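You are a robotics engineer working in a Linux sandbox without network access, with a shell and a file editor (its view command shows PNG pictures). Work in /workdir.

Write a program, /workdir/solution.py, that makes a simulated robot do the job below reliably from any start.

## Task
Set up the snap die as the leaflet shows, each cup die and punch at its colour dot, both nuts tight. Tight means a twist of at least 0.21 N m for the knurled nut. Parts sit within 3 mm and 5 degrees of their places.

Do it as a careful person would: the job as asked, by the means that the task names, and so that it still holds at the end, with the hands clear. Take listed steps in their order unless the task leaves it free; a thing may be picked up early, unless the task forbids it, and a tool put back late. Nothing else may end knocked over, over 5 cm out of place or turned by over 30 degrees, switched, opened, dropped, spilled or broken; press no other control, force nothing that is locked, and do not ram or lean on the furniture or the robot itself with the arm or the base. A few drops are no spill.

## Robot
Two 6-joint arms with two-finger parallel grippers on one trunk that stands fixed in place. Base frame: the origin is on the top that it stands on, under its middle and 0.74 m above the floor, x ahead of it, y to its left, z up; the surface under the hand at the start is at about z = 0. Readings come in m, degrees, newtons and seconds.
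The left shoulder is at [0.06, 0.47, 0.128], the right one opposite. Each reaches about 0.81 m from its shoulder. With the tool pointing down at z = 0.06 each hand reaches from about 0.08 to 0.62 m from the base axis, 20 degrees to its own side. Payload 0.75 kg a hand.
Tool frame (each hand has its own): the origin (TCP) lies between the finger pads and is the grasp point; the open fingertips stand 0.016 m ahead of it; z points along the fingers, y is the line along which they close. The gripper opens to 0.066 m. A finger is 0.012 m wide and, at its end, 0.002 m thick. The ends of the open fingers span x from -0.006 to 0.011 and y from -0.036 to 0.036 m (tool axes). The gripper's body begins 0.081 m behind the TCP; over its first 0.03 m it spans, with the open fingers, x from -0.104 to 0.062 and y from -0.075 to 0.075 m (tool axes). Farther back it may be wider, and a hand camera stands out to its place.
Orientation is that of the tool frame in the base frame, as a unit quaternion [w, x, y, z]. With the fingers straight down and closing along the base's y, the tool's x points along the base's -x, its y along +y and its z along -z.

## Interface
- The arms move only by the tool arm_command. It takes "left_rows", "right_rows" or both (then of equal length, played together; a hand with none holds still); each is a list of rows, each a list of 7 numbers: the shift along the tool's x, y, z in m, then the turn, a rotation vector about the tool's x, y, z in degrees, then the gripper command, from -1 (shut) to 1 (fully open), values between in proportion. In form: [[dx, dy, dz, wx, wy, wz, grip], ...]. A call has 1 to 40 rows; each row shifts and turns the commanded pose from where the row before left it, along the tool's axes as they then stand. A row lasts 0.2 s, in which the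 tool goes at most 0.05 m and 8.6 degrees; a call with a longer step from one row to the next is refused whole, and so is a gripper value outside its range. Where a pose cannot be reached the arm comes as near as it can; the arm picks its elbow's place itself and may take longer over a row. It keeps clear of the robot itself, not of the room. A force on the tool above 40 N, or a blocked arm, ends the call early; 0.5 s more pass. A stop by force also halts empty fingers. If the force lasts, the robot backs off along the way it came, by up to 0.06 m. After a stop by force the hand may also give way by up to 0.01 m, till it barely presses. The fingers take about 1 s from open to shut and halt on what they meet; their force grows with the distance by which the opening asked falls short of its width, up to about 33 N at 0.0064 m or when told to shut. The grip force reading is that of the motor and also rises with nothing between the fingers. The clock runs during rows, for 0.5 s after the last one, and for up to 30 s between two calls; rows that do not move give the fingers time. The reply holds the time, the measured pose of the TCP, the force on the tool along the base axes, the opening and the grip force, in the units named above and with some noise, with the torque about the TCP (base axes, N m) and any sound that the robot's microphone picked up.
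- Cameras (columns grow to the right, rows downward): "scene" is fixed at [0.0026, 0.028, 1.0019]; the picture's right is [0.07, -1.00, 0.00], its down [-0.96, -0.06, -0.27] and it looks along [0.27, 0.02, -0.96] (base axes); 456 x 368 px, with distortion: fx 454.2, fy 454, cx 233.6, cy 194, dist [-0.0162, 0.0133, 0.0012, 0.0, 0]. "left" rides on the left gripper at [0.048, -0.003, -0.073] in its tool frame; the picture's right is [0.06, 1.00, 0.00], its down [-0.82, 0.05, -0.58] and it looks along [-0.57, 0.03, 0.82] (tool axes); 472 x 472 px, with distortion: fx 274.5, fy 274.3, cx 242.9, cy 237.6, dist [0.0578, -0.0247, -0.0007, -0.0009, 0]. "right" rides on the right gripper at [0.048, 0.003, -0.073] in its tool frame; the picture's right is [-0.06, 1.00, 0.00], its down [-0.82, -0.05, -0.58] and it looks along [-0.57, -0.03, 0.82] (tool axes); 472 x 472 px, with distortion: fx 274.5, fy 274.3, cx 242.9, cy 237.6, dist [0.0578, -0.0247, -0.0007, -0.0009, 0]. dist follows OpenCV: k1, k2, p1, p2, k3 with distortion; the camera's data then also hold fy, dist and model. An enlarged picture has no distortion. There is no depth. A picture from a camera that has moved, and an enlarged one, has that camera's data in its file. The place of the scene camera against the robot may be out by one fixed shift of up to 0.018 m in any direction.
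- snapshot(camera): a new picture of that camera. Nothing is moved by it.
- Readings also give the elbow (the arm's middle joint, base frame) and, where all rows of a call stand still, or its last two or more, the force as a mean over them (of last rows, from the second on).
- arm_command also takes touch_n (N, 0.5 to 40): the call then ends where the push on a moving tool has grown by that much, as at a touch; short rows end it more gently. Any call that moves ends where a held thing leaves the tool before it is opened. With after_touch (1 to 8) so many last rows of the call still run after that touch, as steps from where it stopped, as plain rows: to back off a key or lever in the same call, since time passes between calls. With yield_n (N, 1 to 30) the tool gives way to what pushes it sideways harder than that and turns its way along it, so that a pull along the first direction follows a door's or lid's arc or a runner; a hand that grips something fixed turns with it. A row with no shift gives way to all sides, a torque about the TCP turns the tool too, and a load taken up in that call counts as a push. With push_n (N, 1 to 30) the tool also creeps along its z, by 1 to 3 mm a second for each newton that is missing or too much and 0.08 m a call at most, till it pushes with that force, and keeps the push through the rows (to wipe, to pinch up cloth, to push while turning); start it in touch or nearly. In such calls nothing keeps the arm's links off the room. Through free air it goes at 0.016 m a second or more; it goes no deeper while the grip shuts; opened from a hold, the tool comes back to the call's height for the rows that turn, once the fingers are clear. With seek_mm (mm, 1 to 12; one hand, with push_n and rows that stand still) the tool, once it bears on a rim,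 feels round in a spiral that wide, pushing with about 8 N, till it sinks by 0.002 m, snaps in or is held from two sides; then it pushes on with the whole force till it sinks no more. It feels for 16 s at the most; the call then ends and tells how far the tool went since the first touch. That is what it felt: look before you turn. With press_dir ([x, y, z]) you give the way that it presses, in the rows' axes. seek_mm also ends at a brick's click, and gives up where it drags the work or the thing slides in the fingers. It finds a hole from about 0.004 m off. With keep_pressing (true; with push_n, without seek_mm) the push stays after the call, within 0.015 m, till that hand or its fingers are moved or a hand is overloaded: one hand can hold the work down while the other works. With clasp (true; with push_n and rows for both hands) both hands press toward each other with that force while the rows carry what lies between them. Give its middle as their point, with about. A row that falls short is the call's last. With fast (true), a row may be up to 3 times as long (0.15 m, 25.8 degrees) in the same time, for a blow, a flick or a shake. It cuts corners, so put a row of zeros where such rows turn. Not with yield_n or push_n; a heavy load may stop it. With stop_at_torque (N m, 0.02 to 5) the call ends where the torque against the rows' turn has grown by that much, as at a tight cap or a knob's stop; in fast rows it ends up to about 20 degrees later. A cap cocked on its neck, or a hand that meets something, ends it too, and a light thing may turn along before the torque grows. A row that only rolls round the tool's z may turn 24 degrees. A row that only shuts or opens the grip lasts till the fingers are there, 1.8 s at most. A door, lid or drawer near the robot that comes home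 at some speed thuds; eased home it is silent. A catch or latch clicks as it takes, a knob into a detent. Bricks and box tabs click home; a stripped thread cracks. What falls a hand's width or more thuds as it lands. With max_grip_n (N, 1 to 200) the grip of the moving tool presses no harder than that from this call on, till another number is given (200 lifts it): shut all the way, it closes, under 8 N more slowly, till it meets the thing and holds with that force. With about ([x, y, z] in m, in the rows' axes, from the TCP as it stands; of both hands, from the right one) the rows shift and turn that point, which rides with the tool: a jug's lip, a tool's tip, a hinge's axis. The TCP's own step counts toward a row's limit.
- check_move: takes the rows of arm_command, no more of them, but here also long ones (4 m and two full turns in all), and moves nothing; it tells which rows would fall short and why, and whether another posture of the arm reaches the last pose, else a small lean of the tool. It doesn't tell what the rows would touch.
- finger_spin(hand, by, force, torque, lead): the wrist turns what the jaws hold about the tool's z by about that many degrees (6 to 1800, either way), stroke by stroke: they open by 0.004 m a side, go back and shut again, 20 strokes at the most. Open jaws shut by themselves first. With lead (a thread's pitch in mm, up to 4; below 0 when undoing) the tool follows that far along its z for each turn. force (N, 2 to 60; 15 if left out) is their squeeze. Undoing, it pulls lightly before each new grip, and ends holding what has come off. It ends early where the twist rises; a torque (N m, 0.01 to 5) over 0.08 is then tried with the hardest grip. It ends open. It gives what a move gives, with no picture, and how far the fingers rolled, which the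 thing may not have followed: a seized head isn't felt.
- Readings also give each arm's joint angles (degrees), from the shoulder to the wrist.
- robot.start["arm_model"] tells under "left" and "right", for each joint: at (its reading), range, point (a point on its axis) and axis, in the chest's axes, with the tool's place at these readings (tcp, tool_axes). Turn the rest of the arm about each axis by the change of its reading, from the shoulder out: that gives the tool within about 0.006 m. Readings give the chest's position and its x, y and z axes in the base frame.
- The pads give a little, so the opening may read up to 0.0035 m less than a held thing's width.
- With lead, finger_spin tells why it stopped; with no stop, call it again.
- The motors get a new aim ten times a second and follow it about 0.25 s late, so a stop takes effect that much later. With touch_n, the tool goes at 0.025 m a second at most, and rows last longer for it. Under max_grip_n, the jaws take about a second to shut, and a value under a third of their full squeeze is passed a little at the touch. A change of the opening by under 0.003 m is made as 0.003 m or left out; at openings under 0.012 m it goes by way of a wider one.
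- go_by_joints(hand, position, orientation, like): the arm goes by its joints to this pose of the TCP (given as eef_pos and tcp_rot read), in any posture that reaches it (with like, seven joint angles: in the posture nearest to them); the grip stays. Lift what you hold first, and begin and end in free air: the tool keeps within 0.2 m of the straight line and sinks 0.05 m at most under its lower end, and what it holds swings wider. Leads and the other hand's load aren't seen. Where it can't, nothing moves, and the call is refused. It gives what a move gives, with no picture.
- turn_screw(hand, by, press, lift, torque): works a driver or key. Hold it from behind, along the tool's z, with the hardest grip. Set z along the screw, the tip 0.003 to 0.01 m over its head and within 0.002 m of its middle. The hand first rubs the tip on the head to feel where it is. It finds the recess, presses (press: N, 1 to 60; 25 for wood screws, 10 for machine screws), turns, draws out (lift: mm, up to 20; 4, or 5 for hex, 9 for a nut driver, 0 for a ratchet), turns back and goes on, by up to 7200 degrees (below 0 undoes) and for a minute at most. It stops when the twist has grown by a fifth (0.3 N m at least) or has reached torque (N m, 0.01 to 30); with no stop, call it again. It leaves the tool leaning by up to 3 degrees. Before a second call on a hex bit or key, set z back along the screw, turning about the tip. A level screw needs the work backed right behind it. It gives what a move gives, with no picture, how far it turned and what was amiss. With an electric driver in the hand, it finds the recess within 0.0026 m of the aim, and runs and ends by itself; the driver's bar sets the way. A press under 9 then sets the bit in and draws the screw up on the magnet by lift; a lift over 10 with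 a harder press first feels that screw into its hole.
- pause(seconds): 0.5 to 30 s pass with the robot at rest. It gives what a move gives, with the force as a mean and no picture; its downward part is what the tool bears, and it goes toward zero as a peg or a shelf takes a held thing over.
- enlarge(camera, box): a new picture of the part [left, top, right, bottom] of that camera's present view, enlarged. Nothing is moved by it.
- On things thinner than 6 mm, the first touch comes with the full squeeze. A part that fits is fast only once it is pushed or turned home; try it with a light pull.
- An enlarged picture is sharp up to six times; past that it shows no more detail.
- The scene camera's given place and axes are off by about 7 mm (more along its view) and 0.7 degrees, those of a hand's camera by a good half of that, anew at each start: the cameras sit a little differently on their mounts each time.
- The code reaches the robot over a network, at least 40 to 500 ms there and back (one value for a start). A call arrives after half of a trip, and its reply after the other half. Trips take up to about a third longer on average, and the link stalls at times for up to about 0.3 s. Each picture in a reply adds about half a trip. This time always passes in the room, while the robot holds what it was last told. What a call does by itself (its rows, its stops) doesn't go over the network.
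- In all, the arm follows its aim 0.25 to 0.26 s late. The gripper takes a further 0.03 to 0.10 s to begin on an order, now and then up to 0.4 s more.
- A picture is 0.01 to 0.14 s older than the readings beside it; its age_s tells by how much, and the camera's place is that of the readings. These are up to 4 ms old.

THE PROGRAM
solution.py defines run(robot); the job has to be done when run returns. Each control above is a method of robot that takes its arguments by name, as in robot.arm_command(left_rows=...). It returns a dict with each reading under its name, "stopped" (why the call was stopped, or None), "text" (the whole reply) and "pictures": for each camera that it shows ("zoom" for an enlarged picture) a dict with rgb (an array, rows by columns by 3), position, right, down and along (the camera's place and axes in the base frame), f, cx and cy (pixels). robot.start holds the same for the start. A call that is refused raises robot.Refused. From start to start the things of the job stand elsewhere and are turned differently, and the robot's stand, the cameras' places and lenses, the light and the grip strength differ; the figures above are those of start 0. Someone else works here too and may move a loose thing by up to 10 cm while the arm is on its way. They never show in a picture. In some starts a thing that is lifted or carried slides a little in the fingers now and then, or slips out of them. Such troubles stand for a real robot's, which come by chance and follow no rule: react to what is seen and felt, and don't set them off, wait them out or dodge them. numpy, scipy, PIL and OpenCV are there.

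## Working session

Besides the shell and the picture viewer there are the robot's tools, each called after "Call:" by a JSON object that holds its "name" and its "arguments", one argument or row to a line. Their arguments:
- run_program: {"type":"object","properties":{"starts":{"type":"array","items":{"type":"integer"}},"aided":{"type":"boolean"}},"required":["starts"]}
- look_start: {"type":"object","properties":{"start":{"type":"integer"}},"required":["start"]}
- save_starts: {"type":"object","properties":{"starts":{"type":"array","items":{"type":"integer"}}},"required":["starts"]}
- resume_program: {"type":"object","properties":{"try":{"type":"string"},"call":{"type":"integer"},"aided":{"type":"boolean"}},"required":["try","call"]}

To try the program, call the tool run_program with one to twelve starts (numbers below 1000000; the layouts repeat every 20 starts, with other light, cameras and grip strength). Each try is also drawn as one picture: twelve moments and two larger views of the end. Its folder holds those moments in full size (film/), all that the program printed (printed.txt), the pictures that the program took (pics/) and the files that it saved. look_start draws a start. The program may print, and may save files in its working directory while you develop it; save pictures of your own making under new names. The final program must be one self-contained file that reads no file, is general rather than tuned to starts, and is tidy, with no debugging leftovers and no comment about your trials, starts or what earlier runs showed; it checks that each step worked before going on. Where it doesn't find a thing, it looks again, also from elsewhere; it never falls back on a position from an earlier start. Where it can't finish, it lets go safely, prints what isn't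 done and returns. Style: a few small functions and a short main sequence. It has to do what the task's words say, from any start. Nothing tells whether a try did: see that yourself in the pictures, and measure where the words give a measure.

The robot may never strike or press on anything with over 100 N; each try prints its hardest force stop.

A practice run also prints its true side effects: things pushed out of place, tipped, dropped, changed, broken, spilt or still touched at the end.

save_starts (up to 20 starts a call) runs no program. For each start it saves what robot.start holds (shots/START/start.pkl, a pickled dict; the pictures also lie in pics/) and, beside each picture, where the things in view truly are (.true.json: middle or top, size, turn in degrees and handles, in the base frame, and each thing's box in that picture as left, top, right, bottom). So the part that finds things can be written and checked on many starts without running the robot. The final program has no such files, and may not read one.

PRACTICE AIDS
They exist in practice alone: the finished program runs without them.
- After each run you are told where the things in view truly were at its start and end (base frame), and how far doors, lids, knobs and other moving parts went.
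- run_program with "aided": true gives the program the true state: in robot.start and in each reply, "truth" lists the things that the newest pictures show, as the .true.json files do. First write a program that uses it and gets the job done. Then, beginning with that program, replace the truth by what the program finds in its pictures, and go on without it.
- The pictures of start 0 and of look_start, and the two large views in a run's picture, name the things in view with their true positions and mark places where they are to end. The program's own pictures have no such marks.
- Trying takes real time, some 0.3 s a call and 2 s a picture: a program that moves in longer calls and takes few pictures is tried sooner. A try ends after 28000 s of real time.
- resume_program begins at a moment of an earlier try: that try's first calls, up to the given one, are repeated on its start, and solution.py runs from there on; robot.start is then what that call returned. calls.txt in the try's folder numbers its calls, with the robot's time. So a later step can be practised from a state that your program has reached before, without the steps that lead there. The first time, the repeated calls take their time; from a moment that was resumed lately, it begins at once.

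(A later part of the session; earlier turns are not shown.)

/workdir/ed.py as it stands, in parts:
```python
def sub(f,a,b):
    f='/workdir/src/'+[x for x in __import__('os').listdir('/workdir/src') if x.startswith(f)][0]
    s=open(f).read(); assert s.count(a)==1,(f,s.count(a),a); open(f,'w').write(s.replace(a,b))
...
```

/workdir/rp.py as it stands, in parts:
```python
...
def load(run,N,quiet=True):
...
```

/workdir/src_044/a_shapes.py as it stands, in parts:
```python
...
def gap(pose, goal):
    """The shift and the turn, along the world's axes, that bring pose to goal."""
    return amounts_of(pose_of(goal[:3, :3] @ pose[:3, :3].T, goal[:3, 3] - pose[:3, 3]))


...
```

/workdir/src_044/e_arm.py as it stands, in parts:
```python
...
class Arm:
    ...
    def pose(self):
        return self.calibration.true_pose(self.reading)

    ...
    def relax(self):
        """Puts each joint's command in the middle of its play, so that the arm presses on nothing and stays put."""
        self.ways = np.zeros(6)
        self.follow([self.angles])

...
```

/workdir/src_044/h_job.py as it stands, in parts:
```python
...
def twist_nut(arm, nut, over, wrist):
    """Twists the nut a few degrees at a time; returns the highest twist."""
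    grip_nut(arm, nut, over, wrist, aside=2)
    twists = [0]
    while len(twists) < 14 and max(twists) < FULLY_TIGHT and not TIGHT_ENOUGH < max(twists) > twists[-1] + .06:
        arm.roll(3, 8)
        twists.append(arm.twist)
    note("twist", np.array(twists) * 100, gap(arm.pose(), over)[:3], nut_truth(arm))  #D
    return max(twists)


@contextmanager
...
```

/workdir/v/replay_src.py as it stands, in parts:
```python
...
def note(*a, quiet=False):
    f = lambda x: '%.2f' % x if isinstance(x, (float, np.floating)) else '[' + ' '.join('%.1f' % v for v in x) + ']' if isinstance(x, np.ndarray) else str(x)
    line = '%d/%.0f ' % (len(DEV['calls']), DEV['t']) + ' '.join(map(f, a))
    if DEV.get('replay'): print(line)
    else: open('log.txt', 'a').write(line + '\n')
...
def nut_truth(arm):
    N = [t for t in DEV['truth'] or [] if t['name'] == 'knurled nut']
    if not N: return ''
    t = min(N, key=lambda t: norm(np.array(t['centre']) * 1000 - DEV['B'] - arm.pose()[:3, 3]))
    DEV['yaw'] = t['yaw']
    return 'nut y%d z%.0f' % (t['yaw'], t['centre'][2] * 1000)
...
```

```bash
cd /workdir; cat > t72.py <<'E'
import pickle,sys,numpy as np
np.set_printoptions(precision=2,suppress=True,linewidth=200)
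st,C=pickle.load(open(sys.argv[1]+'/calls.pkl','rb'))
for i in range(int(sys.argv[2]),int(sys.argv[3])):
    n,k,r=C[i]; side='left' if 'left_rows' in k else 'right'
    T=r.get('truth'); T=(T['things'] if isinstance(T,dict) else T) or []
    b=[(t['centre'],t['yaw']) for t in T if t['name']=='die bolster']
    rows=np.array(k.get(side+'_rows',[[0]*7]))
    print(i+1,r['time_s'],side[0],len(rows),rows[:,:6].sum(0)*[1e3,1e3,1e3,1,1,1],'g%.2f'%rows[-1,6],np.array(r[side+'_eef_pos'])*1e3,r[side+'_wrist_force'],r[side+'_ft_torque'],r[side+'_joint angles'][-1],r[side+'_grip_width'],b,[t['tilt'] for t in T if t['name']=='cup die'],r['text'][:80])
E
python t72.py runs/044_start3006 405 419; grep -h '!! bolster' runs/04[234]_*/log.txt | wc -l;  grep '!! bolster' runs/04[234]_*/log.txt | cut -c6-70
```

```text
406 1118.3 l 1 [0. 0. 0. 0. 0. 0.] g-1.00 [304.5  39.9 115.6] [1.3, -2.0, 0.0] [-0.04, 0.02, 0.03] 149.9 0.0269 [([0.315, -0.045, 0.057], -90.0)] [0, 0, 0] 
407 1125.6 l 38 [  0.   0.   0.   0.   0. 300.] g-1.00 [304.5  40.5 115.2] [2.1, -2.8, 0.9] [0.02, 0.11, -0.19] -86.6 0.0266 [([0.315, -0.045, 0.057], -90.0)] [0, 0, 0] stopped in row 31 (left hand): the torque grew by the amount asked; the commande
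408 1126.8 l 1 [0. 0. 0. 0. 0. 0.] g0.29 [304.5  40.6 115.1] [2.0, -1.4, 0.0] [0.05, 0.08, 0.0] -86.2 0.0426 [([0.315, -0.045, 0.057], -90.0)] [0, 0, 0] 
409 1128.2 l 3 [  0.     0.     0.     0.     0.   -66.17] g0.29 [304.4  40.4 115. ] [-0.5, 0.7, 0.2] [-0.06, -0.03, -0.02] -20.3 0.0426 [([0.315, -0.045, 0.057], -90.0)] [0, 0, 0] 
410 1130.9 l 9 [-0.46  1.61  9.66  0.98  0.51 -0.18] g0.29 [305.2  38.6 113.3] [-1.3, 1.8, 0.3] [-0.06, -0.03, 0.01] -19.9 0.0426 [([0.315, -0.045, 0.057], -90.0)] [0, 0, 0] 
411 1133.5 l 9 [ 0.33 -0.88 -1.15 -0.01  0.18  0.39] g0.29 [306.3  38.5 115.5] [-0.9, 1.4, 0.2] [0.03, -0.03, -0.02] -20.1 0.0426 [([0.315, -0.045, 0.057], -90.0)] [0, 0, 0] 
412 1136.2 l 9 [ 0.85 -1.36  0.1  -0.01 -0.01  0.17] g0.29 [306.1  37.3 114.6] [-0.9, 0.9, -0.5] [-0.04, -0.08, 0.01] -20.8 0.0426 [([0.315, -0.045, 0.057], -90.0)] [0, 0, 0] 
413 1137.2 l 1 [ -1.93  -0.41 -13.19  -0.51  -1.48   0.27] g0.29 [306.1  37.8 114.7] [0.2, -1.2, 0.2] [0.06, 0.06, -0.03] -20.8 0.0426 [([0.315, -0.045, 0.057], -90.0)] [0, 0, 0] 
414 1138.6 l 1 [0. 0. 0. 0. 0. 0.] g-1.00 [305.   37.2 114.8] [0.4, -1.6, 0.1] [0.08, 0.15, 0.0] -20.7 0.0274 [([0.315, -0.045, 0.057], -90.0)] [0, 0, 0] 
415 1139.6 l 1 [0. 0. 0. 0. 0. 3.] g-1.00 [305.   37.3 114.8] [-3.1, 3.1, -0.7] [-0.14, -0.15, 0.28] -22.1 0.0274 [([0.315, -0.045, 0.057], -90.0)] [0, 0, 0] 
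416 1140.7 l 1 [0. 0. 0. 0. 0. 3.] g-1.00 [304.8  37.2 114.8] [-2.1, 1.1, 1.0] [-0.16, -0.23, 0.39] -25.1 0.0274 [([0.315, -0.045, 0.057], -90.0)] [0, 0, 0] 
417 1141.9 l 1 [0. 0. 0. 0. 0. 0.] g0.29 [305.2  37.9 115. ] [-1.3, 1.3, 0.5] [-0.01, 0.04, 0.0] -26.7 0.0423 [([0.316, -0.043, 0.057], -89.0)] [0, 0, 41] 
418 1143.4 l 3 [ -1.21  -2.64 -43.86  -0.45  -1.08   0.56] g0.29 [305.1  38.4 146.9] [-0.4, 0.6, -4.1] [-0.1, -0.05, 0.0] -26.7 0.0423 [([0.316, -0.043, 0.057], -89.0)] [0, 0, 41] 
419 1146.2 l 10 [37.7   0.97 12.71  1.32  2.59 -0.41] g0.29 [302.7  76.6 154.5] [-3.9, 3.9, -1.6] [-0.07, -0.07, 0.02] -28.8 0.0423 [([0.316, -0.043, 0.057], -89.0)] [0, 0, 41] 
4
042_start2006/log.txt:187/528 !! bolster [-2.0 -1.0 1.0]
042_start2009/log.txt:140/426 !! bolster [3.0 3.0 1.0]
043_start2015/log.txt:539/1443 !! bolster [-2.0 0.0 0.0]
044_start3006/log.txt:416/1142 !! bolster [1.0 2.0 1.0]
```

```bash
cd /workdir; cat > t73.py <<'E'
import glob,re,collections
R=collections.defaultdict(list)
for f in sorted(glob.glob('runs/04[234]_*/log.txt')):
    cur=None
    for l in list(open(f))+['0/0 == put_on end [']:
        m=re.match(r'(\S+) == (\S+) (.*?) \[',l)
        if m:
            if cur and cur['lu']: R[cur['k']].append((cur['lu'],cur['lo'],f[5:-8],cur['at']))
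            cur=dict(k=re.sub('red |green |yellow ','',m[3]),lu=0,lo=0,at=m[1])
        elif cur and ' lineup ' in l: cur['lu']+=1
        elif cur and ' lower ' in l: cur['lo']+=1
for k,v in R.items():
    print(k,len(v),'lineups',sorted(collections.Counter(x[0] for x in v).items()))
    print('    ',[x for x in v if x[0]>6])
E
python t73.py
```

```text
cup die 113 lineups [(2, 84), (3, 4), (4, 14), (5, 4), (6, 3), (8, 1), (11, 1), (18, 1), (21, 1)]
     [(21, 10, '043_start2008', '62/210'), (8, 3, '044_start2015', '47/171'), (18, 6, '044_start3007', '82/247'), (11, 5, '044_start3008', '63/199')]
edge guide 38 lineups [(2, 24), (3, 5), (4, 5), (5, 2), (8, 1), (32, 1)]
     [(32, 13, '042_start2009', '181/511'), (8, 2, '043_start2020', '111/279')]
spring 72 lineups [(2, 64), (3, 7), (4, 1)]
     []
punch plate 38 lineups [(2, 37), (3, 1)]
     []
punch 114 lineups [(2, 92), (3, 13), (4, 4), (6, 1), (8, 1), (12, 2), (16, 1)]
     [(8, 2, '042_start2007', '242/653'), (12, 4, '043_start2011', '246/633'), (12, 4, '044_start3002', '225/627'), (16, 4, '044_start3006', '225/639')]
nut 79 lineups [(2, 65), (3, 3), (4, 6), (5, 1), (6, 2), (8, 1), (26, 1)]
     [(26, 13, '043_start2015', '348/895'), (8, 3, '043_start2015', '623/1774')]
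```

```bash
cd /workdir; awk -F/ '$1>=62 && $1<=150' runs/043_start2008/log.txt | grep -E 'move|lifted|inhand|lineup|lower|==' | cut -c1-130 | head -60; echo; awk -F/ '$1>=82 && $1<=160' runs/044_start3007/log.txt | grep -E 'move|lifted|inhand|lineup|lower|==' | cut -c1-130 | head -48
```

```text
62/210 == put_on red cup die [-137.9 246.6 17.1]
65/220 move left True 0.23 [-137.2 244.1 28.4] [-0.0 -0.0 -1.0] [-7.9 31.5 51.7] [-0.0 0.0 -1.0]
72/235 lifted 18.30 [2.8 0.0 29.7]
74/241 inhand 0.74 20.32 [-1.0 0.0 2.1 0.0 1.1 -0.0]
74/241 lineup [-1.1 1.2 -10.2 -1.1 0.4 -0.2] E(0.4 -1.3 -1.8) t1:0
78/250 inhand 0.80 20.06 [1.2 -0.0 -2.9 -0.0 0.4 0.0]
78/250 lineup [-0.1 -1.8 -5.2 0.6 -0.4 -0.1] E(0.3 1.1 2.8) t1:1
80/254 inhand 0.79 20.09 [1.2 -0.1 -3.0 -0.0 0.5 -0.0]
80/254 lineup [-0.1 0.3 0.7 -0.1 -0.0 -0.0] E(0.2 0.4 2.4) t0:0
81/256 lower True [-8.2 35.2 34.8] [-3.3 4.8 -1.3]
83/261 inhand 0.81 20.20 [1.1 0.0 -2.9 -0.0 0.3 -0.0]
83/261 lineup [1.5 0.0 -10.5 -0.1 -0.0 -0.1] E(1.0 1.0 2.3) t0:0
85/265 inhand 0.80 20.32 [1.2 -0.0 -3.0 0.0 0.5 0.0]
85/265 lineup [-0.5 -0.2 -0.9 -0.0 0.0 -0.1] E(1.0 1.3 2.7) t0:0
86/268 lower True [-6.7 34.1 33.0] [-0.2 2.5 -1.3]
88/272 inhand 0.74 19.94 [-0.9 0.0 1.9 0.0 1.1 -0.0]
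88/272 lineup [0.1 2.5 -8.6 -0.6 0.1 0.0] E(0.2 -0.4 -2.7) t1:0
91/279 inhand 0.80 19.81 [1.2 -0.0 -3.0 -0.0 0.4 -0.0]
91/279 lineup [-0.1 -2.5 -4.7 1.0 -0.1 0.2] E(0.7 0.7 2.4) t1:1
94/285 inhand 0.79 20.03 [1.2 -0.0 -3.0 0.0 0.4 0.0]
94/285 lineup [0.0 0.2 0.6 0.0 -0.1 0.0] E(0.5 1.1 2.2) t0:0
95/288 lower True [-7.5 36.0 32.3] [-1.6 3.5 -1.0]
97/292 inhand 0.79 19.94 [1.0 -0.0 -2.7 0.0 0.4 -0.0]
97/292 lineup [0.1 1.0 -14.5 -0.1 0.2 -0.1] E(0.1 1.1 1.9) t0:0
102/304 inhand 0.80 20.13 [1.0 0.0 -2.8 -0.0 0.3 0.0]
102/304 lineup [1.8 -0.5 1.9 -0.2 -0.2 0.2] E(0.5 1.5 1.6) t0:0
107/316 inhand 0.81 20.76 [1.2 -0.0 -3.0 0.0 0.5 0.0]
107/316 lineup [-0.3 0.5 0.7 -0.3 -0.0 -0.2] E(0.6 1.5 1.9) t0:0
108/319 lower True [-6.4 33.8 33.1] [-1.2 1.4 -0.8]
110/324 inhand 0.75 18.22 [1.0 -0.0 -2.6 -0.0 0.5 -0.0]
110/324 lineup [0.3 1.0 -10.5 0.1 0.2 -0.4] E(-0.0 0.9 2.7) t0:0
112/328 inhand 0.79 20.09 [1.1 0.0 -2.9 -0.1 0.5 -0.0]
112/328 lineup [0.5 -0.3 -0.1 -0.0 0.0 0.2] E(0.8 1.2 3.0) t0:0
113/330 lower True [-8.3 36.0 32.4] [-0.1 1.5 -0.3]
115/335 inhand 0.76 18.82 [0.9 -0.0 -2.6 0.0 0.5 0.0]
115/335 lineup [0.1 -0.1 -13.3 0.0 -0.1 0.1] E(0.6 0.9 2.9) t0:1
118/342 inhand 0.79 19.97 [1.1 0.0 -2.9 0.0 0.6 0.0]
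118/342 lineup [-0.3 0.2 -0.6 0.1 0.0 0.3] E(0.9 1.0 2.3) t0:1
119/344 lower True [-7.4 35.2 31.9] [-3.2 3.4 -1.3]
121/349 inhand 0.78 19.52 [0.9 -0.0 -2.6 0.0 0.5 -0.0]
121/349 lineup [1.2 1.2 -11.7 0.2 0.3 -0.3] E(0.1 0.8 2.4) t0:0
123/353 inhand 0.80 19.98 [1.1 0.1 -2.9 0.0 0.7 0.0]
123/353 lineup [0.5 -0.3 0.1 -0.4 -0.1 0.2] E(0.8 1.3 2.8) t0:1
124/355 lower True [-7.7 33.9 33.0] [-0.5 1.4 -1.0]
126/360 inhand 0.80 19.96 [1.1 0.0 -2.9 0.0 0.7 0.0]
126/360 lineup [0.1 -0.5 -11.4 -0.0 -0.0 0.1] E(0.3 0.8 1.9) t0:1
130/369 inhand 0.79 19.83 [1.1 -0.0 -2.9 0.0 0.7 0.0]
130/369 lineup [0.7 0.4 -1.0 0.0 0.1 -0.2] E(0.8 0.9 2.5) t0:0
131/372 lower True [-8.0 35.6 27.1] [0.0 -0.1 -4.2]
133/377 inhand 0.84 21.43 [0.6 0.0 -2.5 -0.0 -0.6 0.0]
133/377 lineup [0.2 1.8 -17.8 1.5 0.0 0.2] E(-0.1 0.1 1.7) t1:0
137/386 inhand 0.73 19.02 [0.5 -0.0 -1.7 0.0 0.7 -0.0]
137/386 lineup [-0.1 -0.8 0.7 -1.3 0.4 -0.0] E(0.1 0.4 1.0) t1:1
138/389 lower True [-7.9 35.2 23.7] [-1.8 3.6 -1.4]
139/391 lower True [-7.7 35.1 20.8] [-2.1 3.2 -1.8]
143/398 == put_on yellow cup die [-169.6 162.6 7.8]
146/416 move left False 15.62 [-164.0 168.4 21.9] [-0.7 -0.0 -0.7] [-107.1 126.3 28.1] [0.7 -0.2 -0.7]

82/247 == put_on yellow cup die [-107.3 161.2 22.6]
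85/259 move left True 0.44 [-108.9 159.9 38.8] [-0.1 -0.0 -1.0] [-7.9 0.5 53.1] [-0.3 0.0 -1.0]
93/278 lifted 18.60 [7.2 0.0 30.0]
95/284 inhand 0.85 23.82 [-0.1 0.2 -0.5 -0.0 -12.0 -0.0]
95/284 lineup [0.7 4.4 -10.7 11.1 3.7 -0.4] E(0.8 -0.1 -0.2) t12:11
101/298 inhand 0.81 19.84 [1.7 -0.2 -4.3 -0.1 -11.2 0.0]
101/298 lineup [0.3 0.2 -4.9 -0.5 -0.2 0.1] E(-0.0 2.1 3.1) t1:0
104/305 inhand 0.84 21.07 [1.9 -0.1 -4.5 -0.1 -11.4 0.0]
104/305 lineup [0.7 -0.3 0.3 0.1 -0.1 -0.1] E(-0.3 1.7 2.9) t0:0
105/308 lower True [-8.7 2.0 33.0] [-4.0 6.9 -2.4]
107/312 inhand 0.68 15.51 [0.1 0.2 -0.6 0.0 -9.3 -0.0]
107/312 lineup [0.4 1.1 -14.1 -2.2 -1.1 0.1] E(0.0 -0.3 -1.1) t2:2
112/324 inhand 0.73 17.21 [0.4 0.2 -1.0 -0.0 -9.4 0.0]
112/324 lineup [-0.4 1.7 -2.0 0.4 0.3 0.3] E(0.6 0.5 -0.6) t1:1
115/330 inhand 0.74 16.65 [1.9 -0.1 -4.2 -0.0 -10.2 0.0]
115/330 lineup [1.2 -0.7 -4.7 0.9 0.3 -0.5] E(-0.1 1.3 3.0) t1:0
117/334 inhand 0.76 19.16 [0.2 0.2 -0.1 0.0 -8.2 -0.0]
117/334 lineup [-0.3 0.8 5.6 -1.8 -0.5 -0.3] E(0.9 -0.3 0.2) t2:1
121/345 lower True [-7.6 0.6 26.9] [-2.5 3.7 -4.1]
122/346 lower False [-7.4 0.1 27.0] [-0.3 -1.7 1.7]
124/351 inhand 0.83 21.02 [-0.2 0.2 -0.3 0.1 -10.5 -0.0]
124/351 lineup [-1.1 -0.5 -26.9 2.0 0.6 0.4] E(1.0 -0.7 -0.7) t2:2
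127/357 inhand 0.79 18.63 [1.8 -0.1 -4.1 -0.0 -10.3 0.0]
127/357 lineup [1.3 -1.8 -5.6 -0.2 -0.1 -0.3] E(-0.1 1.1 3.0) t0:1
129/361 inhand 0.79 18.79 [2.0 -0.1 -4.4 -0.1 -10.3 0.0]
129/361 lineup [-0.3 -0.1 -0.2 0.0 -0.0 0.4] E(-0.5 1.2 2.4) t0:0
130/364 lower True [-7.8 0.8 35.7] [-3.7 8.2 -1.4]
132/368 inhand 0.73 17.87 [-0.1 0.1 -0.2 0.1 -9.6 -0.0]
132/368 lineup [-1.0 1.5 -16.5 -0.6 -0.2 0.1] E(0.2 -0.6 -1.5) t1:0
137/380 inhand 0.80 20.00 [0.2 0.2 -0.3 0.0 -8.4 0.0]
137/380 lineup [1.1 -1.5 3.9 -1.3 -0.5 0.0] E(0.9 -0.4 -0.4) t1:0
139/384 inhand 0.75 17.40 [0.3 0.1 -1.0 -0.0 -9.6 0.0]
139/384 lineup [-0.5 0.4 -2.8 1.3 0.4 -0.5] E(0.8 -0.1 -0.9) t1:1
144/395 inhand 0.70 16.12 [0.3 0.1 -0.7 0.0 -8.9 -0.0]
144/395 lineup [-1.0 1.5 -1.0 -0.5 -0.2 0.0] E(0.6 0.5 -0.9) t0:0
149/408 lower True [-5.3 -0.0 30.1] [-0.9 2.3 2.3]
151/413 inhand 0.73 17.52 [-0.4 0.2 0.2 0.1 -8.3 -0.0]
151/413 lineup [-2.1 -0.6 -23.9 -0.8 -0.2 0.7] E(0.2 -0.3 -2.1) t1:1
154/419 inhand 0.64 16.88 [-1.6 0.5 5.1 -0.2 -1.3 0.0]
154/419 lineup [-0.3 -1.1 3.6 -6.5 -2.3 -0.6] E(1.8 -0.8 -7.0) t7:0
157/426 inhand 0.83 21.54 [0.3 0.1 -1.0 -0.0 -8.8 -0.0]
157/426 lineup [1.5 -0.8 -8.1 7.0 2.6 0.2] E(0.5 0.2 -0.6) t7:7
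```

```bash
cd /workdir; cat > /tmp/e2.py <<'E'
from ed import *
sub('h','''    """Twists the nut a few degrees at a time; returns the highest twist."""''','''    """Twists the nut a few degrees at a time and eases off, lest the die jump; returns the highest twist."""''')
sub('h','''gap(arm.pose(), over)[:3], nut_truth(arm))  #D
    return max(twists)''','''gap(arm.pose(), over)[:3], nut_truth(arm))  #D
    arm.relax()
    note("twist eased", arm.twist, nut_truth(arm))  #D
    return max(twists)''')
E
PYTHONPATH=. python /tmp/e2.py; diff -r src_044 src; cat src/c_model.py src/f_plan.py
```

```text
diff -r src_044/h_job.py src/h_job.py
253c253
<     """Twists the nut a few degrees at a time; returns the highest twist."""
---
>     """Twists the nut a few degrees at a time and eases off, lest the die jump; returns the highest twist."""
259a260,261
>     arm.relax()
>     note("twist eased", arm.twist, nut_truth(arm))  #D
# ---------------------------------------------------------------- the arm's geometry

UPPER_ARM, UPPER_ARM_BEND, FOREARM, HAND = 305.94, 11.31, 300, 200
JOINT_LOW, JOINT_HIGH = np.array([(-150, -60, 36, -110, 15, -162), (150, 66, 165, 110, 121, 162)])


def joints_for(shoulder, reading):
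    """The six joint angles for a tool pose in the base frame, elbow up; stretched out if it is too far."""
    x, y, z = wrist = reading[:3, 3] - HAND * reading[:3, 2] - shoulder
    cosine = np.clip((wrist @ wrist - UPPER_ARM ** 2 - FOREARM ** 2) / (2 * UPPER_ARM * FOREARM), -1, 1)
    elbow, waist = np.arccos(cosine), np.arctan2(y, x)
    upper = np.arctan2(np.hypot(x, y), z) - np.arctan2(FOREARM * np.sin(elbow), UPPER_ARM + FOREARM * cosine)
    hand = (turn(y=-np.degrees(upper + elbow)) @ turn(z=-np.degrees(waist)) @ reading)[:3, :3]
    angles = waist, upper, elbow, np.arctan2(hand[1, 2], hand[0, 2]), np.arccos(hand[2, 2]), \
        np.arctan2(hand[2, 1], -hand[2, 0])
    return np.degrees(angles) + (0, -UPPER_ARM_BEND, UPPER_ARM_BEND, 0, 0, 0)


def links_for(shoulder, angles):
    """The frame of each joint and, last, that of the tool."""
    frames, frame = [], shift(*shoulder)
    links = (0, 0, 0), (60, 0, 300), (0, 0, 200), (0, 0, 100), (0, 0, 100), (0, 0, 100)
    for angle, axis, link in zip(angles, "zyyzyz", links):
        frames.append(frame)
        frame = frame @ turn(**{axis: angle}) @ shift(*link)
    return np.array(frames + [frame])


class Calibration:
    """Turns the arm's readings into true world poses. It learns from views of the bolster how far the
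    joints are offset, how they sag, how the hand sits on the wrist and where the robot stands."""

    DOUBT = np.r_[1.5, 1.5, 1.5, 3, 1.5, 1.5,  .3, .3, 1.5, 1.5,  .5, .5, .5, .4, .4, .4,  15, 100, 3, .3, .3, 1]
    BOLSTER_AHEAD = 315

    def __init__(self, shoulder):
        self.shoulder, self.errors, self.sightings = shoulder, np.zeros(len(self.DOUBT)), []

    def true_pose(self, reading, errors=None, chain=None):
        errors = self.errors if errors is None else errors
        places, axes, torques = chain or self.chain(reading)
        pose = shift(-self.BOLSTER_AHEAD) @ motion(errors[16:])
        for place, axis, angle in zip(places, axes, errors[:6] + torques * np.r_[0, errors[6:10], 0]):
            rotation = cv2.Rodrigues(axis * np.radians(angle))[0]
            pose = pose @ pose_of(rotation, place - rotation @ place)
        return pose @ reading @ motion(errors[10:16])

    def chain(self, reading):
        """Each joint's place, axis and the torque of the arm's weight on it."""
        frames = links_for(self.shoulder, joints_for(self.shoulder, reading))
        places, axes = frames[:6, :3, 3], frames[range(6), :3, (2, 1, 1, 2, 1, 2)]
        middles = (places + np.vstack([places[1:], places[5:]])) / 2
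        weights = np.array([0, .8, .6, .4, .3, .7])[:, None] * .0098
        moments = np.array([(weights * (middles - places[j]))[j:].sum(0) for j in range(6)])
        return places, axes, moments[:, 0] * axes[:, 1] - moments[:, 1] * axes[:, 0]

    def rough_reading(self, pose):
        return shift(self.BOLSTER_AHEAD - self.errors[16], -self.errors[17]) @ pose

    def reading_for(self, pose):
        reading = self.rough_reading(pose)
        for _ in range(3):
            reading = reading @ inv(self.true_pose(reading)) @ pose
        return reading

    def learn(self, reading, pose, information):
        """Takes in one more sighting: at this reading the tool was seen to stand at pose."""
        spread = inv(information + np.eye(6) * 1e-4) + np.diag(np.repeat((.5, .15), 3) ** 2)
        self.sightings.append((reading, self.chain(reading), inv(pose), np.linalg.cholesky(inv(spread)).T))

        def misfit(scaled):
            return np.concatenate([scaled] + [
                weight @ amounts_of(self.true_pose(read, scaled * self.DOUBT, chain) @ back)
                for read, chain, back, weight in self.sightings])

        self.errors = self.DOUBT * least_squares(misfit, self.errors / self.DOUBT, loss="soft_l1", f_scale=2,
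                                                 max_nfev=8).x


# ---------------------------------------------------------------- choosing grips

PICK_SPARE, RELEASE_SPARE, LEAST_SPARE, PUSH = 14, 10, 7, 35
Hold = namedtuple("Hold", "cost tool pose jaws")
Move = namedtuple("Move", "cost arm pick place to_seat")


def grips_on(part):
    """Tool poses in the part's frame, each under a name; grips of one name sit alike in the hand."""
    pinch, pitches = shift(x=-3, z=-12), np.arange(-180, 180, 7.5)
    if part.body.round:
        sides = [(0, turn(z=spin)) for spin in range(0, 360, 10)]
    else:
        rolls = {"edge guide": (0, 90), "punch plate": (0, 15, -15)}[part.kind]
        sides = [((roll, spin), turn(y=roll) @ turn(z=spin)) for roll in rolls for spin in (90, -90)]
    return ([(name, pitch) for name, _ in sides for pitch in pitches],
            np.array([shift(z=part.grip_level) @ side @ turn(y=180 - pitch) @ pinch
                      for _, side in sides for pitch in pitches]))


def holds_at(arm, part, pose, things, rise, spares):
    """The best hold under each grip's name for this arm on the part at pose. The hand has to reach it and the
    rise above it, and to be clear of the things on its way down, with the jaws wider than the part by a spare."""
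    names, grips = grips_on(part)
    facing, options, holds = arm.reading[:3, 1], [], {}
    for name, tool in zip(names, pose @ grips):
        if tool[2, 2] < (-.62 if tool[2, 3] < 50 else -.35) and abs(tool[2, 1]) < .45:
            tool = shift(z=min(3, 5 * abs(tool[2, 0]))) @ tool
            cost = max(arm.strain(tool), arm.strain(shift(z=rise) @ tool))
            cost += 5 * (1 + tool[2, 2]) + 4 * tool[2, 1] ** 2 + 3 * max(0, tool[2, 0]) + .05 * (1 - tool[:3, 1] @ facing)
            cost += 1.5 * sum(norm(gap(tool, bad)) < 25 for bad in part.bad_holds)
            options += [(cost + 2 * rank, name, tool, spare) for rank, spare in enumerate(spares)]
    hands = {spare: hand_points(part.width + spare) for spare in spares}
    for cost, name, tool, spare in sorted(options, key=lambda option: option[0]):
        if cost < (holds[name].cost if name in holds else np.inf):
            points, room = hands[spare]
            cloud = apply(tool, points) + np.outer((0, 14, 30, 55, 85), (0, 0, 1))[:, None]
            if (cloud[0, :, 2] - room - floor_under(cloud[0])).min() > 0:
                clear = (distances(things, cloud) - room).min()
                cost += 3 * ramp(clear, 7, -3) ** 2 + 3 * (clear < 0)
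                if clear > -3 and cost < (holds[name].cost if name in holds else np.inf):
                    holds[name] = Hold(cost, tool, pose, part.width + spare)
    return holds


def best_holds(tables):
    """Joins tables of holds, keeping the best under each name."""
    return dict(sorted((entry for table in tables for entry in table.items()), key=lambda entry: -entry[1].cost))


def seat_holds(arm, part, seat, things):
    ways = [np.eye(4)] if part.body.round else [np.eye(4), turn(z=180)]
    if part.kind in ("spring", "edge guide"):
        ways += [part.tilted(way, y=180) for way in ways]
    rise = part.entry_level - part.seat_level + 15
    released = shift(z=5 if part.release_level > part.seat_level else 3) @ seat
    holds = best_holds(holds_at(arm, part, released @ way, things, rise, [RELEASE_SPARE]) for way in ways)

    def clumsiness(tool):
        """A hand that leans far, or an elbow that is nearly straight, can't be steered finely."""
        return 4 * ramp(180 - slant(tool), 25, 45) + 5 * ramp(arm.angles_for(shift(z=rise) @ tool)[2], 48, 40)

    return {(side, pitch): hold._replace(cost=hold.cost + clumsiness(hold.tool))
            for (side, pitch), hold in holds.items() if not (part.kind == "punch plate" and side[0])}


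def resting_places(part, things, sides=(-120, 0, 120)):
    """Free places on the board to put the part down on, in each of the ways that could help."""
    headings = [turn(z=yaw) for yaw in range(0, 360, 45)]
    if part.body.round:
        lying = [heading @ turn(y=83 if part.kind == "punch" else 90) for heading in headings]
        attitudes = [np.eye(4)] + (lying if slant(part.pose) > 45 else [])
    elif 45 < slant(part.pose) < 135:
        attitudes = [yaw @ way for yaw in headings for way in (turn(x=90), turn(x=-90), turn(y=90), turn(y=-90), np.eye(4))]
    else:
        upper = turn(y=180 * (slant(part.pose) > 90))
        attitudes = [yaw @ turn(y=roll) @ upper for yaw in headings
                     for roll in (0, 15, -15)[:3 if abs(part.pose[2, 0]) > .14 else 1]]
    for attitude, side in product(attitudes, sides):
        poses = [shift(x, y, BOARD_TOP - part.bottom(attitude)) @ shift(*-part.middle(attitude)[:2])
                 @ attitude for x in (-100, -80, -60, 75) for y in range(side - 45, side + 46, 15)]
        clear = distances(things, np.array([apply(pose, part.points) for pose in poses])).min(1)
        merit = np.minimum(clear, 38) - [abs(pose[1, 3] - side) * .1 + abs(pose[0, 3] + 85) * .03 for pose in poses]
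        if clear[merit.argmax()] > 14:
            yield poses[merit.argmax()]


def best_move(moves):
    return min(moves, key=lambda move: move.cost, default=Move(np.inf, None, None, None, False))


def cheapest(starts, ends, extra, to_seat):
    """The cheapest move of one arm with one grip from a table of holds to another."""
    return best_move(Move(hold.cost + ends[arm][name].cost + extra, arm, hold, ends[arm][name], to_seat)
                     for arm in starts for name, hold in starts[arm].items() if name in ends[arm])


def pick_holds(arms, part, pose, things, *spares):
    return {arm: holds_at(arm, part, pose, things, 35, (PICK_SPARE, *spares)) for arm in arms}


def plan(arms, part, seat, things):
    """The next move toward the seat: straight there, or by way of a place where the part can be taken anew."""
    here = pick_holds(arms, part, part.pose, things, LEAST_SPARE)
    seats = {arm: seat_holds(arm, part, seat, things) for arm in arms}
    moves = [cheapest(here, seats, 0, True)]
    if moves[0].cost > 2.5:
        stops = [pick_holds(arms, part, pose, things) for pose in resting_places(part, things)]
        onward = [cheapest(stop, seats, 0, True).cost for stop in stops]
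        onward = [min([cost] + [cheapest(stop, other, 2.5 + rest, False).cost for other, rest in zip(stops, onward)])
                  for stop, cost in zip(stops, onward)]
        moves += [cheapest(here, stop, 2.5 + rest, False) for stop, rest in zip(stops, onward)]
    return best_move(moves)


def plan_aside(arms, part, things):
    """The easiest move to a free place; small parts go to the sides and leave the middle to the plate."""
    here = pick_holds(arms, part, part.pose, things, LEAST_SPARE)
    places = resting_places(part, things, (-200, 200) if part.body.round else (-60, 0, 60))
    return best_move(cheapest(here, pick_holds(arms, part, pose, things), 0, False) for pose in places)


def ways_out(part, things):
    """Level shifts of the part; first those that give it more room and bring it to where the hands work well."""
    points = apply(part.pose, part.points)
    things = things + [([BOARD], np.eye(4))] * int(part.bottom(part.pose) < BOARD_TOP / 2)

    def merit(way):
        room = [distances(things, points + share * way).min() for share in (0, .3, .6, 1)]
        end = part.middle() + way
        return min(room[-1], 25) + 3 * min(0, min(room) - min(room[0], 4)) - .1 * norm((end[0] + 60, abs(end[1]) - 130))

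    return sorted((apply(turn(z=heading), (PUSH, 0, 0)) for heading in range(0, 360, 15)), key=merit, reverse=True)


def push_from(arms, part, way, things):
    """An arm and the two poses between which its shut fingers can push the part that way, if there are any."""
    outline, (points, room), options = apply(part.pose, part.points), hand_points(0), []
    things, ahead = things + [([BOARD], np.eye(4))], way / norm(way)
    rear = outline[outline @ ahead < (outline @ ahead).min() + 9].mean(0)
    rear[2] = part.bottom(part.pose) + 5
    for arm, heading, lean, back, aside in product(arms, range(0, 360, 30), (0, 25), (16, 30), (0, 8, -8)):
        start = hand_pose(rear - back * ahead + np.cross(ahead, (0, 0, aside)), heading, lean) @ shift(*-FINGERTIPS)
        path = [shift(*step) @ start for step in ((0, 0, 30), (0, 0, 0), way / 2, way + (back - 10) * ahead)]
        strain = max(map(arm.strain, path))
        if strain < np.inf:
            clouds = np.array([apply(pose, points) for pose in path])
            clear = min((distances(things, clouds) - room).min(), distances([(part.solids, part.pose)], clouds[:2]).min())
            cost = strain + lean / 25 + back / 30 + abs(aside) / 5 + 3 * ramp(clear, 5, 0)
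            options += [(cost, arm, path[1], path[3])] * int(clear > 0)
    return min(options, key=lambda option: option[0])[1:] if options else None
```

```bash
cd /workdir; cat src/a_shapes.py; cat build.py
```

```text
"""Sets up the snap die: cup dies, edge guide, springs, punch plate, punches and nuts.

Lengths are in mm and angles in degrees. The world frame lies on the table under the middle of
the bolster, x away from the robot, y to its left. A pose is a 4 x 4 matrix.
"""
import copy
import re
from collections import namedtuple
from contextlib import contextmanager, suppress
from itertools import accumulate, combinations, islice, permutations, product

import cv2
import numpy as np
from numpy.linalg import inv, norm
from scipy.fft import irfft2, next_fast_len, rfft2
from scipy.optimize import least_squares, linprog
from scipy.spatial.transform import Rotation


# ---------------------------------------------------------------- poses

def pose_of(axes, place):
    pose = np.eye(4)
    pose[:3, :3], pose[:3, 3] = axes, place
    return pose


def motion(amounts):
    """The pose for a shift and a rotation vector, six numbers in all."""
    return pose_of(cv2.Rodrigues(np.radians(np.array(amounts[3:], float)))[0], amounts[:3])


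def amounts_of(pose):
    return np.r_[pose[:3, 3], Rotation.from_matrix(pose[:3, :3]).as_rotvec(degrees=True)]


def shift(x=0, y=0, z=0):
    return pose_of(np.eye(3), (x, y, z))


def turn(x=0, y=0, z=0):
    return motion((0, 0, 0, x, y, z))


def apply(pose, points):
    return np.asarray(points, float) @ pose[:3, :3].T + pose[:3, 3]


def gap(pose, goal):
    """The shift and the turn, along the world's axes, that bring pose to goal."""
    return amounts_of(pose_of(goal[:3, :3] @ pose[:3, :3].T, goal[:3, 3] - pose[:3, 3]))


def moved(pose, amounts):
    return pose_of(motion(amounts)[:3, :3] @ pose[:3, :3], pose[:3, 3] + amounts[:3])


def between(start, end, stride, angle=8):
    """Poses on the straight way from start to end, at most stride and angle apart, without the start."""
    step = amounts_of(inv(start) @ end)
    count = int(max(norm(step[:3]) / stride, norm(step[3:]) / angle)) + 1
    return [start @ motion(step * (index + 1) / count) for index in range(count)]


def nearest_on(start, step, pose):
    """The pose on the line of this step from start that is as far along as pose is."""
    share = apply(inv(start), pose[:3, 3]) @ step[:3] / (step[:3] @ step[:3] + 1e-6)
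    return start @ motion(np.r_[share * step[:3], np.clip(share, 0, 1) * step[3:]])


def ramp(values, zero, one):
    return np.clip((values - zero) / (one - zero), 0, 1)


def slant(pose):
    """The angle between the pose's z and the vertical."""
    return np.degrees(np.arccos(np.clip(pose[2, 2], -1, 1)))


def hand_pose(place, heading, lean=0):
    """Fingers down, the camera looking along heading, the tips leaning that way by lean."""
    return shift(*place) @ turn(z=heading) @ turn(y=180 - lean)


# ---------------------------------------------------------------- shapes

class Solid:
    """An upright cylinder (one radius) or box (two half widths). A flat one is a hole or a mark."""

    def __init__(self, paint, size, bottom, top=None, x=0, y=0):
        top = bottom if top is None else top
        self.paint, self.round, self.flat = paint, np.isscalar(size), top == bottom
        self.middle = np.array([x, y, (bottom + top) / 2])
        self.half = np.r_[np.ones(2) * size, max((top - bottom) / 2, .05)]

    def outline(self, eye):
        """Points on the edges that could show from eye, and the edges' directions."""
        wide, long, high = self.half
        lines, pieces = [], []
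        if self.round:
            angle = np.linspace(0, 2 * np.pi, int(8 + 2.4 * wide), endpoint=False)
            ring = np.c_[np.cos(angle), np.sin(angle), 0 * angle]
            pieces = [(wide * ring + (0, 0, z), np.cross(ring, (0, 0, 1)))
                      for z in ([0] if self.flat else [high, -high])]
            x, y, _ = eye - self.middle
            spread = np.arccos(min(1, wide / max(np.hypot(x, y), 1e-6)))
            if spread > 0 and high > 1:
                lines = [(np.array([wide * np.cos(a), wide * np.sin(a), 0]), 2)
                         for a in np.arctan2(y, x) + np.array([spread, -spread])]
        else:
            lines = [(np.roll((0, a, b), axis) * self.half, axis)
                     for axis, a, b in product(range(3), (1, -1), (1, -1))]
        for middle, axis in lines:
            count = int(max(2, min(self.half[axis] * .7, 10 + self.half[axis] * .2)))
            along = np.tile(np.eye(3)[axis], (count, 1))
            steps = (np.arange(count)[:, None] + .5) / count * 2 - 1
            pieces.append((middle + along * steps * self.half[axis], along))
        return self.middle + np.vstack([p for p, _ in pieces]), np.vstack([d for _, d in pieces])

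    def entry(self, eye, rays, margin=0):
        """How many ray lengths from eye each ray enters the solid; infinite where it misses."""
        start, half, rays = eye - self.middle, self.half + margin, np.ascontiguousarray(rays.T)
        with np.errstate(divide="ignore", invalid="ignore"):
            one, two = (-half - start)[:, None] / rays, (half - start)[:, None] / rays
            near, far = np.minimum(one, two), np.maximum(one, two)
            if self.round:
                a, b = rays[0] ** 2 + rays[1] ** 2, start[:2] @ rays[:2]
                root = np.sqrt(b * b - a * (start[:2] @ start[:2] - half[0] ** 2))
                near[0], far[0] = (-b - root) / a, (-b + root) / a
            near, far = near.max(0), far.min(0)
            return np.where((near < far) & (near > 0), near, np.inf)

    def distance(self, points):
        offset = np.abs(points - self.middle)
        if self.round:
            offset[..., 0], offset[..., 1] = np.hypot(offset[..., 0], offset[..., 1]), 0
        offset -= self.half
        return norm(np.maximum(offset, 0), axis=-1) + np.minimum(offset.max(-1), 0)

    def corners(self):
        return self.middle + self.half * np.array(list(product((1, -1), repeat=3)))

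    def shifted(self, place):
        x, y, z = self.middle + place
        high = 0 if self.flat else self.half[2]
        return Solid(self.paint, self.half[0] if self.round else self.half[:2], z - high, z + high, x, y)


def holes(radius, heights, places, x=0):
    return [Solid("dark", radius, z, x=x, y=y) for z in heights for y in places]


BOARD_TOP, BOLSTER_TOP, PLATE_TOP, POST_TOP = 9, 31, 92, 106
DIE_X, DOT_X, PIN_X = -8, -29, 28
DIE_YS, POST_YS, PIN_YS = (34, 0, -34), (85, -85), (38, -38)
DOTS = np.array([(DOT_X, y, BOLSTER_TOP) for y in DIE_YS], float)

BOLSTER = ([Solid("grey", (40, 105), BOARD_TOP, BOLSTER_TOP)]
           + holes(6.3, [BOLSTER_TOP], DIE_YS, DIE_X)
           + [Solid("dot", 5, BOLSTER_TOP, x=DOT_X, y=y) for y in DIE_YS]
           + [Solid("steel", 3, BOLSTER_TOP, 42, PIN_X, y) for y in PIN_YS]
           + [Solid("steel", 6, BOLSTER_TOP, PLATE_TOP, DIE_X, y) for y in POST_YS]
           + [Solid("steel", 4, PLATE_TOP, POST_TOP - .5, DIE_X, y) for y in POST_YS])


BOARD = Solid("wood", (160, 390), 0, BOARD_TOP, x=30)
HOLDERS = ([Solid("wood", (15, 71), BOARD_TOP, 23, -30, 225), Solid("wood", (15, 75), BOARD_TOP, 49, 70, -260)]
           + [Solid("wood", (25, 4), BOARD_TOP, 17, 120, y) for y in (60, -60)]
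           + [Solid("wood", 5, BOARD_TOP, 19, 70, y) for y in (220, 300)])
SUPPORTS = [BOARD, BOLSTER[0], Solid("steel", (18, 102), 76, PLATE_TOP, DIE_X),
            Solid("wood", (15, 71), BOARD_TOP, 12, -30, 225), *HOLDERS[:4]]
SURROUNDINGS = [([Solid("leaflet", (100, 285), 0, 300, x=100)], shift(197) @ turn(y=28)),
                ([Solid("basket", (170, 130), 0, 100, 45, -538)], np.eye(4))]


def solids_of(kind, colour):
    """A part standing on the origin, a bar lying along y. The first solid is the one to grip."""
    return {
        "cup die": [Solid(colour, 9.8, 10.8, 23.3), Solid("steel", 6, .8, 10.8),
                    Solid("lid", 9.8, 23.4), Solid("lid", 9.1, 25)],
        "punch": [Solid(colour, 10.7, 39.9, 50), Solid("steel", 5.9, 2.3, 39.9), Solid("lid", 4.1, 50.1)],
        "spring": [Solid(colour, 10.1, .4, 44.6)] + holes(6.8, (.3, 44.7), [0]),
        "nut": [Solid(colour, 14.3, 5, 14), Solid(colour, 8, 0, 5)] + holes(4.1, (0, 14), [0]),
        "edge guide": [Solid(colour, (7, 52), 0, 14)] + holes(3.65, (0, 14), PIN_YS),
        "punch plate": [Solid("steel", (18, 102), 0, 16)] + holes(6.5, (0, 16), DIE_YS + POST_YS),
    }[kind]


def floor_under(points, solids=(BOARD,)):
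    """The height of the table, or of the highest of the solids, under each point."""
    return np.max([(solid.middle[2] + solid.half[2]) * (solid.distance(points * (1, 1, 0) + (0, 0, solid.middle[2])) < 0)
                   for solid in solids], 0)


def distances(things, points):
    """How far each point is from the nearest of the things, each a list of solids with its pose."""
    middle = points.reshape(-1, 3).mean(0)
    reach = norm(points - middle, axis=-1).max() + 40
    nearest = np.full(points.shape[:-1], 99.)
    for solids, pose in things:
        back = inv(pose)
        near = [solid for solid in solids if not solid.flat and solid.distance(apply(back, middle)) < reach]
        local = apply(back, points) if near else None
        for solid in near:
            np.minimum(nearest, solid.distance(local), out=nearest)
    return nearest


class Part:
    """A loose part of the kit; its pose is None while it isn't known."""

    # The height of the grip on it; that of its foot as it meets the seat, is safely on it, is lowered to and sits.
    # A part that is lowered to below its seat is pushed home before it is let go.
    LEVELS = {"cup die": (16.5, BOLSTER_TOP, 25.5, 10, 20), "edge guide": (7.5, 43, 37, 23, BOLSTER_TOP),
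              "spring": (25, POST_TOP, 70, 31, BOLSTER_TOP), "punch plate": (8, POST_TOP, 82, 70, 76),
              "punch": (42, PLATE_TOP, 72, 57, 53), "nut": (7.5, POST_TOP, 101.5, 96, PLATE_TOP)}

    def __init__(self, kind, colour):
        self.kind, self.colour, self.pose, self.last_place = kind, colour, None, None
        self.source, self.bad_holds, self.doubts = None, [], 0
        self.name = f"{colour} {kind}" if kind in ("cup die", "punch") else kind
        self.grip_level, self.entry_level, self.caught_level, self.release_level, self.seat_level = self.LEVELS[kind]
        self.solids = solids_of(kind, colour)
        self.body = self.solids[0]
        self.width = 2 * self.body.half[0]
        self.points = np.vstack([solid.outline(solid.middle)[0][::2] for solid in self.solids if solid.paint != "dark"])
        self.points[self.points[:, 2] < 2.5, 2] = 0

    def middle(self, pose=None):
        return apply(self.pose if pose is None else pose, self.body.middle)

    def bottom(self, pose):
        return apply(pose, self.points)[:, 2].min()

    def attitudes(self):
        """The ways in which the part can come to rest; for a bar, the level ones."""
        if not self.body.round:
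            return [turn(z=yaw) for yaw in range(0, 180, 6)]
        lying = {"cup die": [90], "punch": [83], "spring": [90], "nut": [38, 90]}[self.kind]
        standing = [0] if self.kind == "spring" else [0, 180]
        return ([turn(y=tilt) for tilt in standing]
                + [turn(z=yaw) @ turn(y=tilt) for tilt in lying for yaw in range(0, 360, 20)])

    def lookalikes(self, pose):
        """The pose and what is easily taken for it: a lying part end for end, a nut or the guide rolled over."""
        middle = self.middle(pose)
        if self.body.round and 30 < slant(pose) < 150:
            return [pose, shift(*middle) @ turn(z=180) @ shift(*-middle) @ pose]
        return [pose] + [self.tilted(pose, y=roll) for roll in {"nut": [180], "edge guide": [90]}.get(self.kind, [])]

    def tilted(self, pose, x=0, y=0):
        return pose @ shift(*self.body.middle) @ turn(x, y) @ shift(*-self.body.middle)


# build.py dev|final [python lines for dev]
import sys,glob,re
s=''.join(open(f).read() for f in sorted(glob.glob('/workdir/src/*.py')))
if sys.argv[1]=='final': s=''.join(l for l in s.splitlines(True) if not l.rstrip().endswith('#D'))
else: s+=open('/workdir/dev.py').read()+'\n'.join(open(a).read() if a.endswith('.txt') else a for a in sys.argv[2:])+'\n'
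open('/workdir/solution.py','w').write(s); compile(s,'solution.py','exec')
```

```bash
cd /workdir; cp -r src src_045; python build.py dev
```

```text
(no output)
```

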